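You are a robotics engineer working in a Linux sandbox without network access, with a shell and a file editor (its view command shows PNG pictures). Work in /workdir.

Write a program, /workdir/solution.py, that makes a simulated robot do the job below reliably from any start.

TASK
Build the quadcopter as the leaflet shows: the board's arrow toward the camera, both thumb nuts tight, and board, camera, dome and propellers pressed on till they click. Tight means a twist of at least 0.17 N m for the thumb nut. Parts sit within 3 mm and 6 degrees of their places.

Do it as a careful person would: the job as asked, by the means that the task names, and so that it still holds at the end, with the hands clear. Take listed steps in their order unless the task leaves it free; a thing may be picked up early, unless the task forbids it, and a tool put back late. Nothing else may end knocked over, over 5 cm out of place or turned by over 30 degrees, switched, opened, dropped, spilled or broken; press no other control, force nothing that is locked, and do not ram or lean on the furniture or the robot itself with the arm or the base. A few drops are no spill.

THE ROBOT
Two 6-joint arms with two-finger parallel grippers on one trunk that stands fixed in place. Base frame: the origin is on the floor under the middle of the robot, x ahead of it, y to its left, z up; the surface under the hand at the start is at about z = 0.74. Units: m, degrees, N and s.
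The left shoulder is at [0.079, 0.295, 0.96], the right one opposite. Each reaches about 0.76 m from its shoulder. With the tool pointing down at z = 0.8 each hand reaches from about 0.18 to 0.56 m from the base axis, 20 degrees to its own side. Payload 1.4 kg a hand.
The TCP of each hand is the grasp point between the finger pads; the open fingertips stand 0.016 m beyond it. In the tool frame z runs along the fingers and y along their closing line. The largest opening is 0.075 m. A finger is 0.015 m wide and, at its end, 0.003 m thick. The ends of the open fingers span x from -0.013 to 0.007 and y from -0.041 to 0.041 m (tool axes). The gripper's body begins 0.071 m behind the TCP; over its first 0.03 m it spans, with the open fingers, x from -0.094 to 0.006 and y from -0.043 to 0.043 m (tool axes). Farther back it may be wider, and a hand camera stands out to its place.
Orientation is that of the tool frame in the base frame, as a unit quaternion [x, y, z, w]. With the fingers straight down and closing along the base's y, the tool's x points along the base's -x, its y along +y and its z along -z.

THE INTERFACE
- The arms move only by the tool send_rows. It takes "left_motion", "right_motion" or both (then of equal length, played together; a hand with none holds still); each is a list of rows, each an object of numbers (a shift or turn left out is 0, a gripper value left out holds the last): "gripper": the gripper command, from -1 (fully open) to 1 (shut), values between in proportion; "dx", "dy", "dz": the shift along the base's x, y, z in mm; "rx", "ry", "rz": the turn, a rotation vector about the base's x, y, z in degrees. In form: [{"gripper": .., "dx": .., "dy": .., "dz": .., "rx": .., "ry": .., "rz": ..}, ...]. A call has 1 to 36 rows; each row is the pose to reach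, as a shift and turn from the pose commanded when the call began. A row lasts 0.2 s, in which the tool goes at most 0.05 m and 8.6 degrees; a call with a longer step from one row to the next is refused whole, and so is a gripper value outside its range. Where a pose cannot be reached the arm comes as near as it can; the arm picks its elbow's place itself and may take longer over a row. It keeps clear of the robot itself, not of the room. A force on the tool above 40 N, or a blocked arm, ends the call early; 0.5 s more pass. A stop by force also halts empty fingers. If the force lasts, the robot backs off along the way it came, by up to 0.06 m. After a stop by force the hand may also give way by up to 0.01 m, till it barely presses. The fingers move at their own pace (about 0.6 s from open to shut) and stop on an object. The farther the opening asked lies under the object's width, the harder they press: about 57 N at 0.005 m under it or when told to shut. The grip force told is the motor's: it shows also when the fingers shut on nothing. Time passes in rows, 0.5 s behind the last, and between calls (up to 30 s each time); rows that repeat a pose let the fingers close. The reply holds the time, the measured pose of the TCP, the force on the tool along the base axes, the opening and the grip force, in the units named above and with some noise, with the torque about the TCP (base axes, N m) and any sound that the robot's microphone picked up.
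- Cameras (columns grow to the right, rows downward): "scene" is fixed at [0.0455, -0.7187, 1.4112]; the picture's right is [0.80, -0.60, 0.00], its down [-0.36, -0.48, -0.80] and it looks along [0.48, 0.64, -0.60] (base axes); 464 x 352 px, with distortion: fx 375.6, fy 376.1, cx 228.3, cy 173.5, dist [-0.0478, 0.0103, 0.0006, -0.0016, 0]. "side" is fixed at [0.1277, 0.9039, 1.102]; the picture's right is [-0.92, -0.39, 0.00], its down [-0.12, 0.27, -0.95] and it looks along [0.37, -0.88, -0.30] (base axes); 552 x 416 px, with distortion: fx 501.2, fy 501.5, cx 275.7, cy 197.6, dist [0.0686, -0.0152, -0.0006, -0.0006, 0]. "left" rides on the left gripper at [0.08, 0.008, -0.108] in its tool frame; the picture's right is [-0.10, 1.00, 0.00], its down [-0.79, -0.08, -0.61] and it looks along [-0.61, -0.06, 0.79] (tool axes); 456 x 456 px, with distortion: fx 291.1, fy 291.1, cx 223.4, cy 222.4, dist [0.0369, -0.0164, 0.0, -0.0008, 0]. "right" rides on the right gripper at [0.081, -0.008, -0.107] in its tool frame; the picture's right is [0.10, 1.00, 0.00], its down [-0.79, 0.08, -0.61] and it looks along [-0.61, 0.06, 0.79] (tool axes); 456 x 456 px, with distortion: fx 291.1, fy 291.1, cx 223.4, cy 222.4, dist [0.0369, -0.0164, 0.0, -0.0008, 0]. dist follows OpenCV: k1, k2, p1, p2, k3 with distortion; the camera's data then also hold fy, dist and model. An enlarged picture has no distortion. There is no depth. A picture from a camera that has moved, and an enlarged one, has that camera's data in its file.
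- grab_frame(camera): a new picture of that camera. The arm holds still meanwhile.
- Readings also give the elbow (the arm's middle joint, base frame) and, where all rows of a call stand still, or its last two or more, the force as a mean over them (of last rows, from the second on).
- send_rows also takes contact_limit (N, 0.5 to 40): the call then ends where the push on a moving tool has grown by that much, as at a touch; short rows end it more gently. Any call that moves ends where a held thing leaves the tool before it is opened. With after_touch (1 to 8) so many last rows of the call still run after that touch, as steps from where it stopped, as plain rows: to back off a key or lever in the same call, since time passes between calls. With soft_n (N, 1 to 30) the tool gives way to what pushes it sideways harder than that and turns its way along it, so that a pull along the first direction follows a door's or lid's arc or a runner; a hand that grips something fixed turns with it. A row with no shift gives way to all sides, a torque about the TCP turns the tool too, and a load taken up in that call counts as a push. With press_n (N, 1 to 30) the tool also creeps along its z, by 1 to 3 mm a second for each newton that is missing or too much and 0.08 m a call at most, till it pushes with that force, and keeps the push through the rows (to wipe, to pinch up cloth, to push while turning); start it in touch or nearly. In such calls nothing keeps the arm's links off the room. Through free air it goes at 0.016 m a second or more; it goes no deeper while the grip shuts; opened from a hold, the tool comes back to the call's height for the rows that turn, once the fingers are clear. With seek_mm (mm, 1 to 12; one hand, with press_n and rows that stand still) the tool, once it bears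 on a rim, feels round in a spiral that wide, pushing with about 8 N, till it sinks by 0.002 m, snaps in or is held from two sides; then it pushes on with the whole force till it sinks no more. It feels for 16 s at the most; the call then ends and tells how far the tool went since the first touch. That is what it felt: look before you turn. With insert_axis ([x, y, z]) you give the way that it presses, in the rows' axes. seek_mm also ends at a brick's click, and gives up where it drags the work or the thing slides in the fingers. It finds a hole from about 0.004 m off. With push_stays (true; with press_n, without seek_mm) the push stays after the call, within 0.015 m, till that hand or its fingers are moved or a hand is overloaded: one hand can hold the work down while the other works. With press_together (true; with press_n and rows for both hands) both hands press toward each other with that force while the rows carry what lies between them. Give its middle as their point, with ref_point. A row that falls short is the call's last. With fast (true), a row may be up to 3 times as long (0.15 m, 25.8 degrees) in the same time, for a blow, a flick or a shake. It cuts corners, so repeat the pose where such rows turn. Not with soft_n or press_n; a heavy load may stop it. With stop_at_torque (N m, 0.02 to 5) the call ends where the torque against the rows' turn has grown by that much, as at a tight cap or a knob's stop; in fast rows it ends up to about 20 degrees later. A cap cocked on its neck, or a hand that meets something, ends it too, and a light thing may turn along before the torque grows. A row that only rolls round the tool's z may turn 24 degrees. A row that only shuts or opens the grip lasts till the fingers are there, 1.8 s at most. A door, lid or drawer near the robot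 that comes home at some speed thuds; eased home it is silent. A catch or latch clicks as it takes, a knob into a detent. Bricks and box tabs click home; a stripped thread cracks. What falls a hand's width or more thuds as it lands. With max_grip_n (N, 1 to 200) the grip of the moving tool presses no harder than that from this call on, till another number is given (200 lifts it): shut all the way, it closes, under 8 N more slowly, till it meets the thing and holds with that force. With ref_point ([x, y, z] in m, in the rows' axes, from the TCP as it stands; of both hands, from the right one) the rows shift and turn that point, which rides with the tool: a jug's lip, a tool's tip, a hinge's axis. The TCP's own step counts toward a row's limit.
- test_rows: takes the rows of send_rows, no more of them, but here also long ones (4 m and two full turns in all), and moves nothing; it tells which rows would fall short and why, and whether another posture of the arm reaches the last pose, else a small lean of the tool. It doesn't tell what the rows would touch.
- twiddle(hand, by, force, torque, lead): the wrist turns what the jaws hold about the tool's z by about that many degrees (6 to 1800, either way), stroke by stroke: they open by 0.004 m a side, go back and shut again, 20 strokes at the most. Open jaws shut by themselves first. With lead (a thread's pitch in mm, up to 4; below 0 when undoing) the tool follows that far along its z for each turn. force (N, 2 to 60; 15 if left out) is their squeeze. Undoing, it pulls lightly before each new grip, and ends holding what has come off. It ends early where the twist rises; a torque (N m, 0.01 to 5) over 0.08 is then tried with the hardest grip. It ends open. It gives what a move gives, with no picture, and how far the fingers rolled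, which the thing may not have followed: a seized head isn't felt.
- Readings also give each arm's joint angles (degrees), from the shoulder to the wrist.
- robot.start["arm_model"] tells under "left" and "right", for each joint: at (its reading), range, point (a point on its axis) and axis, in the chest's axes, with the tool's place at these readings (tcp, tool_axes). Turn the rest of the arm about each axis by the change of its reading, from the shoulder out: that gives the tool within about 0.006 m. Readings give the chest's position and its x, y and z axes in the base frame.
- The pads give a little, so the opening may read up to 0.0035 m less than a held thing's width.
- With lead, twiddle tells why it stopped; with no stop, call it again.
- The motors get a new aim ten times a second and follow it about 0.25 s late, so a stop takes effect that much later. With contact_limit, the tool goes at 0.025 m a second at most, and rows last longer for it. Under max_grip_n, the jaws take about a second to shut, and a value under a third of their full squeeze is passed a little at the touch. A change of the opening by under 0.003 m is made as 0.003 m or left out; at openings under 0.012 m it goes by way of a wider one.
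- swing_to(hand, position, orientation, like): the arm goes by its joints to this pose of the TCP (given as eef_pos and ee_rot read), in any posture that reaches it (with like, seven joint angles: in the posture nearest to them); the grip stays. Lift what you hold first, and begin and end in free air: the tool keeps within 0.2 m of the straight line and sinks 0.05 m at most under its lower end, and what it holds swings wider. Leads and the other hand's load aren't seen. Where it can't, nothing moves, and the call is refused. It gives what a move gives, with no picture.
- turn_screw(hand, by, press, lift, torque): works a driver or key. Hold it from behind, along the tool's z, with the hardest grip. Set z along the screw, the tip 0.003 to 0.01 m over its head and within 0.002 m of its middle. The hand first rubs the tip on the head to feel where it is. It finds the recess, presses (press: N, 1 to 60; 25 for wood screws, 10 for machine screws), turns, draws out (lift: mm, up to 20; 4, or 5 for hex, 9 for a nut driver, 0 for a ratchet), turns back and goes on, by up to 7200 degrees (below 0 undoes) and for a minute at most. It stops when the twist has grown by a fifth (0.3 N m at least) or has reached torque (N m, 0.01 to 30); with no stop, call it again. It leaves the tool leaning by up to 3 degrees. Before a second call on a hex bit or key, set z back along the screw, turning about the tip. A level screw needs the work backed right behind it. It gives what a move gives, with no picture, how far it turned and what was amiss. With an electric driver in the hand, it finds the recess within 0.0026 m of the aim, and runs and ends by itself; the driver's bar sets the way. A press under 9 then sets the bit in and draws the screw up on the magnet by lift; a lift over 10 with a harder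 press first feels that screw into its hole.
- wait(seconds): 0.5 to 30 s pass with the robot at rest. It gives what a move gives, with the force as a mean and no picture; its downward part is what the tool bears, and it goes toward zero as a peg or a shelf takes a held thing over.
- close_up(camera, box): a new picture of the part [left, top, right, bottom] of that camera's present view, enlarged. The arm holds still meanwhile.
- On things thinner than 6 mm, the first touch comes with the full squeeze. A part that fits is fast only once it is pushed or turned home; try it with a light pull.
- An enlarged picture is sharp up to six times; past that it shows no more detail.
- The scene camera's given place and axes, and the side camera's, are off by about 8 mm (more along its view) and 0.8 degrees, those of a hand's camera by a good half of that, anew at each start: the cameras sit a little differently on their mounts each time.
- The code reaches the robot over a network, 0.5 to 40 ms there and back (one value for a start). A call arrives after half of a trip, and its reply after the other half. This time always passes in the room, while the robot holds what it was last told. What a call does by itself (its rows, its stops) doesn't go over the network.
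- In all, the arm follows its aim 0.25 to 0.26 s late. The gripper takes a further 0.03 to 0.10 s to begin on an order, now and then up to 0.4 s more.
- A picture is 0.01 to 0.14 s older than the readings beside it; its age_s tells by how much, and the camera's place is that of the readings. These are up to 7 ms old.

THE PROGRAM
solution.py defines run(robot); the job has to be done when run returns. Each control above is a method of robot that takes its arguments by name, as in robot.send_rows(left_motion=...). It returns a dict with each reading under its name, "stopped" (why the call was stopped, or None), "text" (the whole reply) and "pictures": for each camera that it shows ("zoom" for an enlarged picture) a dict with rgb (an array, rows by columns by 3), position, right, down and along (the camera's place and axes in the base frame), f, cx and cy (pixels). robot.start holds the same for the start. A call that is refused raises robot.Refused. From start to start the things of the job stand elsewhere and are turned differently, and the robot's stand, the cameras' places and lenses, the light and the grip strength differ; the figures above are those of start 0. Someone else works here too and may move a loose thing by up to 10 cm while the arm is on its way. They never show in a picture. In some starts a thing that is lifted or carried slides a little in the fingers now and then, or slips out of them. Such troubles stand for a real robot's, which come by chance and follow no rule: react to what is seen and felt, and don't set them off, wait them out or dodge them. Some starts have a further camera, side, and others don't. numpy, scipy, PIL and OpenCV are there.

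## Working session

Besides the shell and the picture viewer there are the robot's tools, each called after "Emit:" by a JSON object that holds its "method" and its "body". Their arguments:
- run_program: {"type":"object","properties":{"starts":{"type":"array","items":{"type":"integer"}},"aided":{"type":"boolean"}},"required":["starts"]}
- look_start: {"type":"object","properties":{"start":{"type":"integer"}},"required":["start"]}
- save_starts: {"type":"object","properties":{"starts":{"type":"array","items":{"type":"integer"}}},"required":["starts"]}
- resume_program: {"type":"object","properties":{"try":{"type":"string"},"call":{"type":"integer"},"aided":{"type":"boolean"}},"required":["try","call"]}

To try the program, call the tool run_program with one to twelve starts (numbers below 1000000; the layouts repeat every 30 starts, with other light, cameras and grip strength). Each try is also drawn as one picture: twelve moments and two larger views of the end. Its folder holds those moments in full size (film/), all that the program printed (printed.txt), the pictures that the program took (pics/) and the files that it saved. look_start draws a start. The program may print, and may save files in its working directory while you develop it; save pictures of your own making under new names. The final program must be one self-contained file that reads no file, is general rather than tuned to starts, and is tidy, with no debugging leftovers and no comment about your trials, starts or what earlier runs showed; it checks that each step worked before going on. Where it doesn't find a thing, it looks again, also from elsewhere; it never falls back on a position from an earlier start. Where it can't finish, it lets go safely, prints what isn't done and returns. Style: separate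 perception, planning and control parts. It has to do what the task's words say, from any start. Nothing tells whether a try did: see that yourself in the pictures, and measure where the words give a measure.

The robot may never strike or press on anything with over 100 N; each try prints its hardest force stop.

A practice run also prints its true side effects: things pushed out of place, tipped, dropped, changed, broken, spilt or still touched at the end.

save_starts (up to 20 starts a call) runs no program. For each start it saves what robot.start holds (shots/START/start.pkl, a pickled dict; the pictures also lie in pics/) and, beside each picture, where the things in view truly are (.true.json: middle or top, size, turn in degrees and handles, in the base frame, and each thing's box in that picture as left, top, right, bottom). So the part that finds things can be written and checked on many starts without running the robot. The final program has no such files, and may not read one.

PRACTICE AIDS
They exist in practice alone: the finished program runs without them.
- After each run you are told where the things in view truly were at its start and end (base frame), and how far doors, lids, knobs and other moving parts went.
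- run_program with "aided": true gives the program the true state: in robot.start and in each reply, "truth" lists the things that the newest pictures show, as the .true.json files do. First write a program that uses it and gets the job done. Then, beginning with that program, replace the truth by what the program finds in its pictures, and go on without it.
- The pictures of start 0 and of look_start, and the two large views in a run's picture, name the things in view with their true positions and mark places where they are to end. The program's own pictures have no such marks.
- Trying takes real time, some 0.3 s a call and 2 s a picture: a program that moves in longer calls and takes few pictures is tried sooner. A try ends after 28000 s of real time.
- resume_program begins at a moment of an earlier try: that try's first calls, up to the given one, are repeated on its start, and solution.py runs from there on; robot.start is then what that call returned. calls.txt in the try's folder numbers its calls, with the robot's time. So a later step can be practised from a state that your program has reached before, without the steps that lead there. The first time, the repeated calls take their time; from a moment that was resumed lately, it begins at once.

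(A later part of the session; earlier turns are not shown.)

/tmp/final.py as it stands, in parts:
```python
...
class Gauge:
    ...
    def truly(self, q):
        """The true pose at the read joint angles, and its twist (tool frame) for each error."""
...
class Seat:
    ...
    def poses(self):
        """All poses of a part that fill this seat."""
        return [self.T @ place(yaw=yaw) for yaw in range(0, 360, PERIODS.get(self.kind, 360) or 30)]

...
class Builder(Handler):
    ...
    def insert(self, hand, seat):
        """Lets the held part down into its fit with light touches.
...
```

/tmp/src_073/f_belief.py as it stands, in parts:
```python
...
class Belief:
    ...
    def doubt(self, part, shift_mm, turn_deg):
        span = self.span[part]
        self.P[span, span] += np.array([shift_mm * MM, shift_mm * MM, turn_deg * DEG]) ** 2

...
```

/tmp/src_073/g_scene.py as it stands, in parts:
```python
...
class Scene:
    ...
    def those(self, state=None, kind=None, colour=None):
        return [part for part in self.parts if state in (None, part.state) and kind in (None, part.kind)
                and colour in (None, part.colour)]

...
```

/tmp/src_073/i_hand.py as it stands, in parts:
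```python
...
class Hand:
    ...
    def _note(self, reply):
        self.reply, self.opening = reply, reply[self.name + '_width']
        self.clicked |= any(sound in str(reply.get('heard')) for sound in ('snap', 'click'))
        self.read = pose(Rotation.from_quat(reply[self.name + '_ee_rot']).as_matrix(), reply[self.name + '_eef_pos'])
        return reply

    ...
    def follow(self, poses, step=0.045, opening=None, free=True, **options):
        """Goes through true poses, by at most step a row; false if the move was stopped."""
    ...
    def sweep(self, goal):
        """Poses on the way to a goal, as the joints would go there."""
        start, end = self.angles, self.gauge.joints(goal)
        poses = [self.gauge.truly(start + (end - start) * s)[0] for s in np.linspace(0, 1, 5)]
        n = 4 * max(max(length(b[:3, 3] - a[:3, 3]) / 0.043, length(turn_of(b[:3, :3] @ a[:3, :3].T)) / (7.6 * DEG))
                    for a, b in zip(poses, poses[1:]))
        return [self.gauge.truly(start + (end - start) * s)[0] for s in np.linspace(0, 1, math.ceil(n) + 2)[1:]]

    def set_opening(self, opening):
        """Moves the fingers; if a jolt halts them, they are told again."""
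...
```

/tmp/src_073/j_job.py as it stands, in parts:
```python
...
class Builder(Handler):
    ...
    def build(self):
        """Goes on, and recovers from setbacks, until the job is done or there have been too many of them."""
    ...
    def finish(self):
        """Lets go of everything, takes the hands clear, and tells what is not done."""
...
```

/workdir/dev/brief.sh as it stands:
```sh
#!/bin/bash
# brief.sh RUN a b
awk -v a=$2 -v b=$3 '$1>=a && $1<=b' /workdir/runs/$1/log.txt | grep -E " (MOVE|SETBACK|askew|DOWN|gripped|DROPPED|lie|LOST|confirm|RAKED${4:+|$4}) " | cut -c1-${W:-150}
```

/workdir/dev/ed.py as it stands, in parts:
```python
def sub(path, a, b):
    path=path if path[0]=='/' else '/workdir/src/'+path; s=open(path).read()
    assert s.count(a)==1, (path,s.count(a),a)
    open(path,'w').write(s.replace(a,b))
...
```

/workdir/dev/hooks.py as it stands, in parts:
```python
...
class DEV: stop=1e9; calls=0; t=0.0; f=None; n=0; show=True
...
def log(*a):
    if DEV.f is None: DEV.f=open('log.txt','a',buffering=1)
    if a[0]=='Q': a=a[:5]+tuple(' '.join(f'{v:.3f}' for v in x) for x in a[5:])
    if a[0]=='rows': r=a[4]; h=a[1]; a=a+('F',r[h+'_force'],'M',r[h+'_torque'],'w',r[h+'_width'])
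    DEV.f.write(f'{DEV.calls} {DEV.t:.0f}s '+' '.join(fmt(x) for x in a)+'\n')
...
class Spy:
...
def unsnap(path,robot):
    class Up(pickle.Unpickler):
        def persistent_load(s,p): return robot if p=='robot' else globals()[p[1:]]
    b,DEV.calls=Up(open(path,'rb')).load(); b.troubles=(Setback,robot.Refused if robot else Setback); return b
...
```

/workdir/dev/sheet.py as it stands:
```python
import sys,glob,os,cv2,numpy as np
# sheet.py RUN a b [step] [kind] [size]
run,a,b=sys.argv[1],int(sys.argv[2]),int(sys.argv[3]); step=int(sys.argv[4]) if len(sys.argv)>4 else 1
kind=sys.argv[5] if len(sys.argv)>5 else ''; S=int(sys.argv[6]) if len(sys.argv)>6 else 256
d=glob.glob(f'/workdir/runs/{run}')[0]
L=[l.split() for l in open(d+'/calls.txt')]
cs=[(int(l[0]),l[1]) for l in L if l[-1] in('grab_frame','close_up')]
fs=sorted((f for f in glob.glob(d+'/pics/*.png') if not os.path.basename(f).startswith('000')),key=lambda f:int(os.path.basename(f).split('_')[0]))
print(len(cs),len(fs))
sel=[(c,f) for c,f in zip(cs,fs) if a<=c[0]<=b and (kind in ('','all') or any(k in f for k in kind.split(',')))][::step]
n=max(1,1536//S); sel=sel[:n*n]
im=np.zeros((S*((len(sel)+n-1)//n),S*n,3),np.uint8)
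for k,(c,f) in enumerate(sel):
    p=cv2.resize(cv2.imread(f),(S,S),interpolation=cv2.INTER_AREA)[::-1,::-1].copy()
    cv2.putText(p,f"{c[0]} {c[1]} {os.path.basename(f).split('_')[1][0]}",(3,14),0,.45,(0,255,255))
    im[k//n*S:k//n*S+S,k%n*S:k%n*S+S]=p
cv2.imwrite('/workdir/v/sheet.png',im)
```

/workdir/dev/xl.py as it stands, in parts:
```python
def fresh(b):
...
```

```bash
cd /workdir && cat > /tmp/xr.py <<'PY'
def run(robot):
    global MOST_SETBACKS
    MOST_SETBACKS=8
    b=fresh(unsnap('/workdir/runs/075_start293/snap_293.pkl',Spy(robot)))
    for h in b.hands:
        h._note(robot.start); h.command,h.in_step=h.read,False
    for p in b.scene.those('loose'): b.scene.belief.doubt(p,3,3)
    DEV.stop=DEV.calls+190
    with contextlib.suppress(Enough): b.build()
    b.finish()
PY
dev/mk.sh dev/hooks.py dev/xl.py /tmp/xr.py; cat dev/mk.sh
```

```text
#!/bin/bash
# usage: mk.sh tail.py ...  -> solution.py
cd /workdir; python3 - "$@" <<'PY'
import sys,glob
parts=[open(f).read().strip('\n') for f in sorted(glob.glob('src/*.py'))+sys.argv[1:]]
open('solution.py','w').write('\n\n\n'.join(parts)+'\n')
compile(open('solution.py').read(),'s','exec')
PY
```

Emit:
{"method": "resume_program", "body": {"try": "074_start293", "call": 290}}

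```text
start 293: the program ran to its end; ended at 616 s after 219 calls; force stops 0; side effects: none; picture: runs/076_start293/film.png
truly, at the start (base frame, m): quadcopter hub middle [0.538, -0.114, 0.773], turned -92.0 degrees; motor arm middle [0.374, -0.159, 0.765], turned -59.0 degrees; rotor guard middle [0.691, -0.298, 0.754], turned -171.0 degrees; motor arm middle [0.538, 0.119, 0.765], turned -97.0 degrees; rotor guard middle [0.645, 0.093, 0.754], turned -22.0 degrees; motor arm middle [0.37, 0.265, 0.765], turned -10.0 degrees; rotor guard middle [0.672, 0.233, 0.754], turned 97.0 degrees; motor arm middle [0.56, -0.419, 0.765], turned -124.0 degrees; rotor guard middle [0.705, -0.447, 0.754], turned -157.0 degrees; top plate middle [0.547, -0.285, 0.748], turned 0.0 degrees; flight battery middle [0.675, -0.034, 0.755], turned -141.0 degrees; kit propeller middle [0.422, -0.372, 0.748], turned -48.0 degrees; kit propeller middle [0.542, 0.223, 0.748], turned -14.0 degrees; kit propeller middle [0.51, 0.286, 0.748], turned -2.0 degrees; kit propeller middle [0.412, -0.482, 0.748], turned 144.0 degrees; control board middle [0.412, 0.131, 0.745], turned -162.0 degrees
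truly, at the end (base frame, m): quadcopter hub middle [0.411, -0.016, 0.773], turned -90.0 degrees; motor arm middle [0.352, 0.044, 0.766], turned 135.0 degrees; rotor guard middle [0.691, -0.298, 0.754], turned -171.0 degrees; motor arm middle [0.53, 0.185, 0.765], turned -29.0 degrees; rotor guard middle [0.392, 0.165, 0.754], turned 0.0 degrees; motor arm middle [0.471, 0.044, 0.766], turned 45.0 degrees; rotor guard middle [0.672, 0.233, 0.754], turned 97.0 degrees; motor arm middle [0.472, -0.076, 0.766], turned -45.0 degrees; rotor guard middle [0.648, -0.432, 0.754], turned -154.0 degrees; top plate middle [0.547, -0.285, 0.748], turned 0.0 degrees; flight battery middle [0.483, -0.352, 0.755], turned -120.0 degrees; kit propeller middle [0.422, -0.372, 0.748], turned -48.0 degrees; kit propeller middle [0.542, 0.223, 0.748], turned -14.0 degrees; kit propeller middle [0.51, 0.286, 0.748], turned -2.0 degrees; kit propeller middle [0.412, -0.482, 0.748], turned 144.0 degrees; control board middle [0.411, -0.016, 0.756], turned -90.0 degrees
Setback: the teal battery does not lie as planned.
Not done: the red arm.
Not done: the black plate.
Not done: the purple nut.
Not done: the purple nut.
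Not done: the yellow guard.
Not done: the yellow guard.
Not done: the yellow guard.
Not done: the yellow guard.
Not done: the blue prop.
Not done: the orange prop.
Not done: the blue prop.
Not done: the orange prop.
Not done: the teal battery.
Not done: the white dome.
```

```bash
cd /workdir; dev/brief.sh 076_start293 0 9999 | grep -E "MOVE|SETB|RAKED|gripped" ; python3 dev/sheet.py 076_start293 290 420 1 all 256
```

```text
293 0s MOVE teal battery right 14.17 tilt 58.00 [66.57 -4.34] [61.06 -6.71] 39.68 aside
302 297s SETBACK the teal battery does not lie as planned
303 299s MOVE yellow guard right 9.02 tilt 46.00 [ 70.28 -45.26] [ 64.62 -43.23] -150.83 aside
319 319s RAKED yellow guard loose [ 70.28 -45.45] -157.34 [ 64.48 -43.77] -154.84 [ 64.62 -43.23] -150.83
319 319s MOVE yellow guard left 7.95 tilt 32.00 [62.42  9.11] [37. 16.] 0.00 aside
328 335s gripped yellow guard 36.30 39.20
340 344s MOVE teal battery left 17.96 tilt 58.00 [70.5   0.37] [63.31 -4.99] 47.75 aside
356 396s RAKED teal battery loose [70.54  0.42] 40.51 [67.25 -4.97] 78.54 [63.31 -4.99] 47.75
356 396s MOVE teal battery left 8.96 tilt 40.00 [67.25 -4.97] [64.   -5.57] 113.22 aside
373 451s RAKED teal battery loose [67.27 -5.01] 78.57 [66.97 -5.78] 89.37 [64.   -5.57] 113.22
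373 451s MOVE teal battery left 8.90 tilt 40.00 [66.97 -5.78] [64.4  -7.49] 126.35 aside
390 506s RAKED teal battery loose [67.02 -5.74] 89.45 [66.91 -6.99] 105.53 [64.4  -7.49] 126.35
390 506s MOVE teal battery right 16.61 tilt 58.00 [66.91 -6.99] [58.41 -9.9 ] 100.73 aside
405 529s RAKED teal battery loose [67.02 -6.9 ] 105.61 [61.87 -9.08] 105.34 [58.41 -9.9 ] 100.73
405 529s MOVE teal battery right 5.13 tilt 40.00 [61.87 -9.08] [ 47. -36.] 60.00 aside
413 535s gripped teal battery 36.60 36.70
425 544s MOVE white arm left 1.47 tilt 8.00 [39.45 25.4 ] [48.56  6.  ] 44.20 seat
434 554s gripped white arm 26.70 27.90
452 564s MOVE white arm right 1.93 tilt 16.00 [ 52.63 -45.52] [ 48.4  -10.66] -45.30 seat
463 576s gripped white arm 25.70 27.90
482 589s MOVE red arm right 2.30 tilt 0.00 [ 36.92 -21.98] [31.86  6.14] 134.50 seat
491 598s gripped red arm 25.70 27.90
207 83Traceback (most recent call last):
  File "/workdir/dev/sheet.py", line 17, in <module>
    cv2.imwrite('/workdir/v/sheet.png',im)
    ~~~~~~~~~~~^^^^^^^^^^^^^^^^^^^^^^^^^^^
cv2.error: OpenCV(4.12.0) /io/opencv/modules/imgcodecs/src/loadsave.cpp:1146: error: (-215:Assertion failed) !_img.empty() in function 'imwrite'
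```

View /workdir/v/sheet.png

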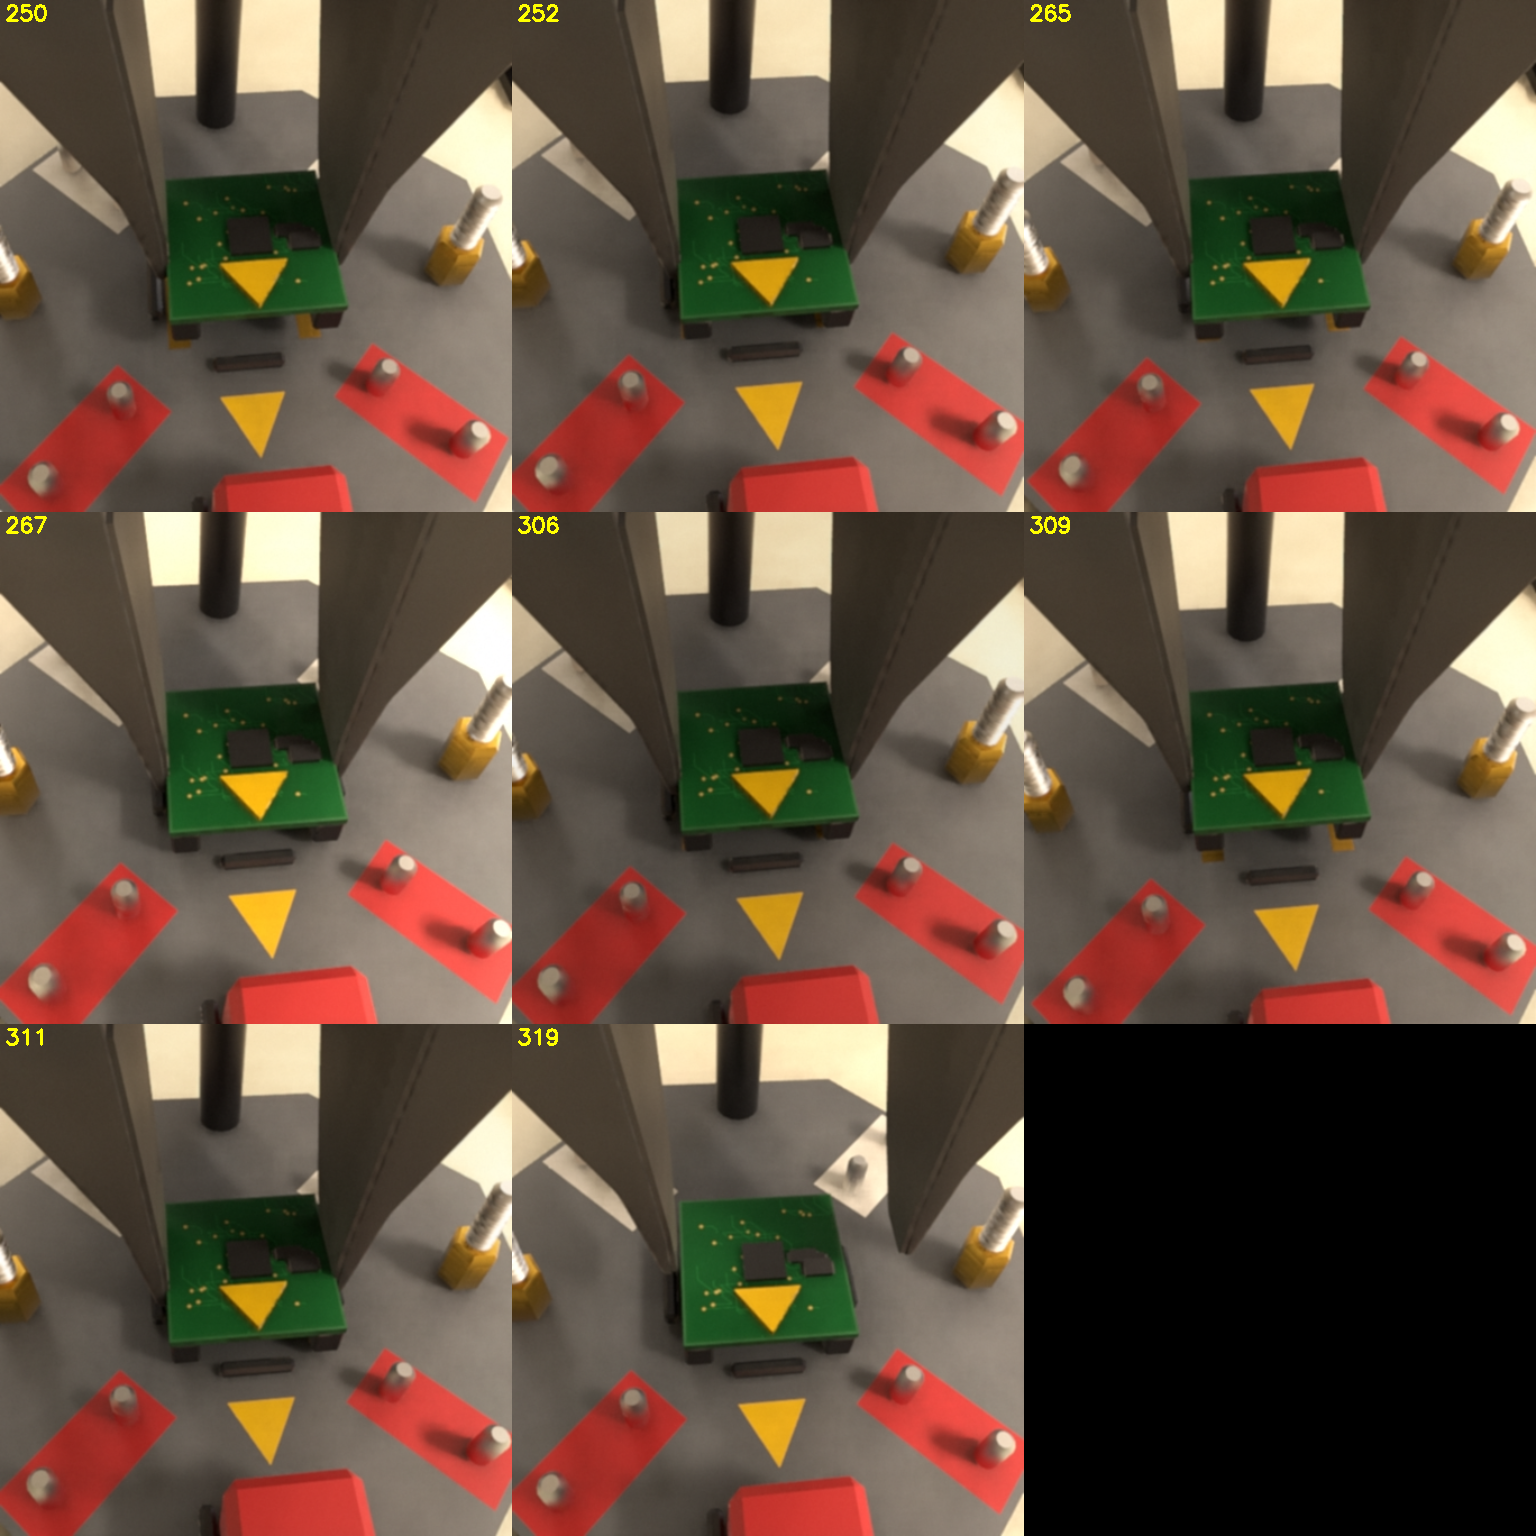

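```bash
cd /workdir; python3 - <<'E'
import glob,numpy as np
R=[];B=[]
for f in sorted(glob.glob('runs/0[4-7]*_start*/log.txt')):
    if int(f[5:8])<41: continue
    last={};rows={};pend={}
    for l in open(f):
        w=l.split()
        if len(w)<5: continue
        if w[2]=='rows':
            rows[w[3]]=int(w[4])
            if 'stopped=stopped' in l and ('blocked' in l or 'passed its limit' in l) and int(w[4])>3 and w[5]=='{}' and w[3] in last:
                pend[w[3]]=(f[5:17],w[0],int(w[4]),l.split('stopped=')[1][:75],last[w[3]])
        elif w[2]=='Q':
            try: q=np.array(list(map(float,w[7:19])))
            except: continue
            h=w[3]
            if h in pend:
                p=pend.pop(h); print(p[:4],p[4].round(),((q[6:]-p[4])/p[2]).round(1),w[6])
            elif h in last and rows.get(h,0)>3 and rows[h]<30: R.append(np.r_[(q[:6]-last[h])/rows[h],last[h][2],w[6]=='True'])
            last[h]=q[6:]
R=np.array(R); print(len(R))
for k in range(6): print(k,np.percentile(np.abs(R[:,k]),[50,90,99,99.9]).round(1))
print('elbow bending >7/row',(R[:,2]>7).sum(),'held',((R[:,2]>7)&(R[:,7]>0)).sum(), '>6',(R[:,2]>6).sum())
E
```

```text
('041_start111', '135', 14, 'stopped in row 14 (right hand): the arm was blocked; the commanded pose is ') [ 16.  74.  31.  87. -45. -11.] [-1.5 -3.8  4.2 -1.5  3.   0.7] False
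('075_start293', '357', 9, 'stopped in row 9 (right hand): the arm was blocked; the commanded pose is n') [27. 75. 17. 73. 29. 45.] [-4.5 -5.4 10.3 -6.7 -4.3 -6.4] True
('075_start321', '1079', 9, 'stopped in row 9 (right hand): the arm was blocked; the commanded pose is n') [  12.   64.   36.   87.   -2. -109.] [ 3.8 -4.2  7.5 -3.3 -0.1  8.8] True
24446
0 [2.5 5.  6.5 8.9]
1 [1.5 4.1 6.  7.5]
2 [ 1.5  5.3  9.5 11.5]
3 [ 0.8  3.5  8.3 11.2]
4 [0.1 1.3 5.1 7.9]
5 [ 3.8 11.  24.4 41.3]
elbow bending >7/row 562 held 466 >6 886
```

```bash
cd /workdir && python3 - <<'E'
import sys; sys.path.insert(0,'dev')
from ed import *
sub('i_hand.py','''        """Poses on the way to a goal, as the joints would go there."""
''','''        """Poses on the way to a goal, as the joints would go there, in steps that the tool and the elbow can follow."""
''')
sub('i_hand.py','''                    for a, b in zip(poses, poses[1:]))
        return [self.gauge.truly(start + (end - start) * s)[0] for s in np.linspace(0, 1, math.ceil(n) + 2)[1:]]
''','''                    for a, b in zip(poses, poses[1:]))
        n = math.ceil(max(n, np.abs(end - start)[:3].max() / 6))
        return [self.gauge.truly(start + (end - start) * s)[0] for s in np.linspace(0, 1, n + 2)[1:]]
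''')
E
python3 dev/final.py /workdir/solution.py && cp solution.py /tmp/solution_077.py && rm -rf /tmp/src_077 && cp -r src /tmp/src_077 && diff /tmp/solution_073.py solution.py; grep -n -i -E "\blog\(|truth|debug|checkpoint|DEV|open\(|pickle|trial|earlier run" solution.py
```

```text
2750 lines
unused ['run']
undefined []
1399c1399
< NUT_OPENING = 0.036
---
> NUT_OPENING, EASY_REACH = 0.036, 0.6
1770c1770,1774
<     def rake(self, part, swings=(0,)):
---
>     def overreach(self, T):
>         """How far a place on the table lies beyond the easy reach of both arms."""
>         return max(0.0, min(length(T[:2, 3] - hand.linkage.foot[:2]) for hand in self.scene.hands) - EASY_REACH)
> 
>     def rake(self, part, swings=(0,), nearer=False):
1773c1777,1778
<         It goes toward the arm's foot, or at one of some angles to that way.
---
>         It goes toward the arm's foot, or at one of some angles to that way. With nearer, it is enough that a part
>         which is far away comes closer.
1776a1782
>         unsure = np.mean(self.unknown.under(apply(part.T, part.model.corners)) > TABLE)
1791c1797
<                             or swing and self.unknown.under(corners).max() > TABLE
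---
>                             or swing and np.mean(self.unknown.under(corners) > TABLE) > unsure
1794,1795c1800,1804
<                     later = (0.1 * count + 4 * (room.margins[1].under(corners).max() > TABLE)
<                              + self._cheapest(room, T @ grips.tools, grips.widths + 2 * TAKE_GAP, anyhow)[0])
---
>                     later = self._cheapest(room, T @ grips.tools, grips.widths + 2 * TAKE_GAP, anyhow)[0]
>                     gain = self.overreach(part.T) - self.overreach(T)
>                     if nearer and gain > 6 * MM:
>                         later = min(later, 30 - 200 * gain)
>                     later += 0.1 * count + 4 * (room.margins[1].under(corners).max() > TABLE)
1812c1821
<         return self.rake(part) or self.clear(others, lane)
---
>         return self.rake(part) or self.clear(others, lane) or self.rake(part, (0, 30, -30, 60, -60, 80, -80), True)
2091c2100
<         """Poses on the way to a goal, as the joints would go there."""
---
>         """Poses on the way to a goal, as the joints would go there, in steps that the tool and the elbow can follow."""
2096c2105,2106
<         return [self.gauge.truly(start + (end - start) * s)[0] for s in np.linspace(0, 1, math.ceil(n) + 2)[1:]]
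---
>         n = math.ceil(max(n, np.abs(end - start)[:3].max() / 6))
>         return [self.gauge.truly(start + (end - start) * s)[0] for s in np.linspace(0, 1, n + 2)[1:]]
98:    """Covariance of a twist from its standard deviations (one for all axes, or three)."""
1110:                         for yaw in yaws), key=lambda trial: trial.score).T
1151:        trials = [shift_into_place(view, model, T, others[:1], reach) for T in starts]
1152:        if max(trial.score for trial in trials) < 0.28:
1155:        for T in (trial.T for trial in sorted(trials, key=lambda trial: -trial.score * trial.count)[:3]):
1202:            trials = [shift_into_place(view, model, T, others[:1], 0.03 * view.f / T[2, 3])
1204:            fits = [refine([view], model, trial.T, spread(8, 15), others, (10, 6, 4, 3))
1205:                    for trial in sorted(trials, key=lambda trial: -trial.score * trial.count ** 0.5)[:14]]
```

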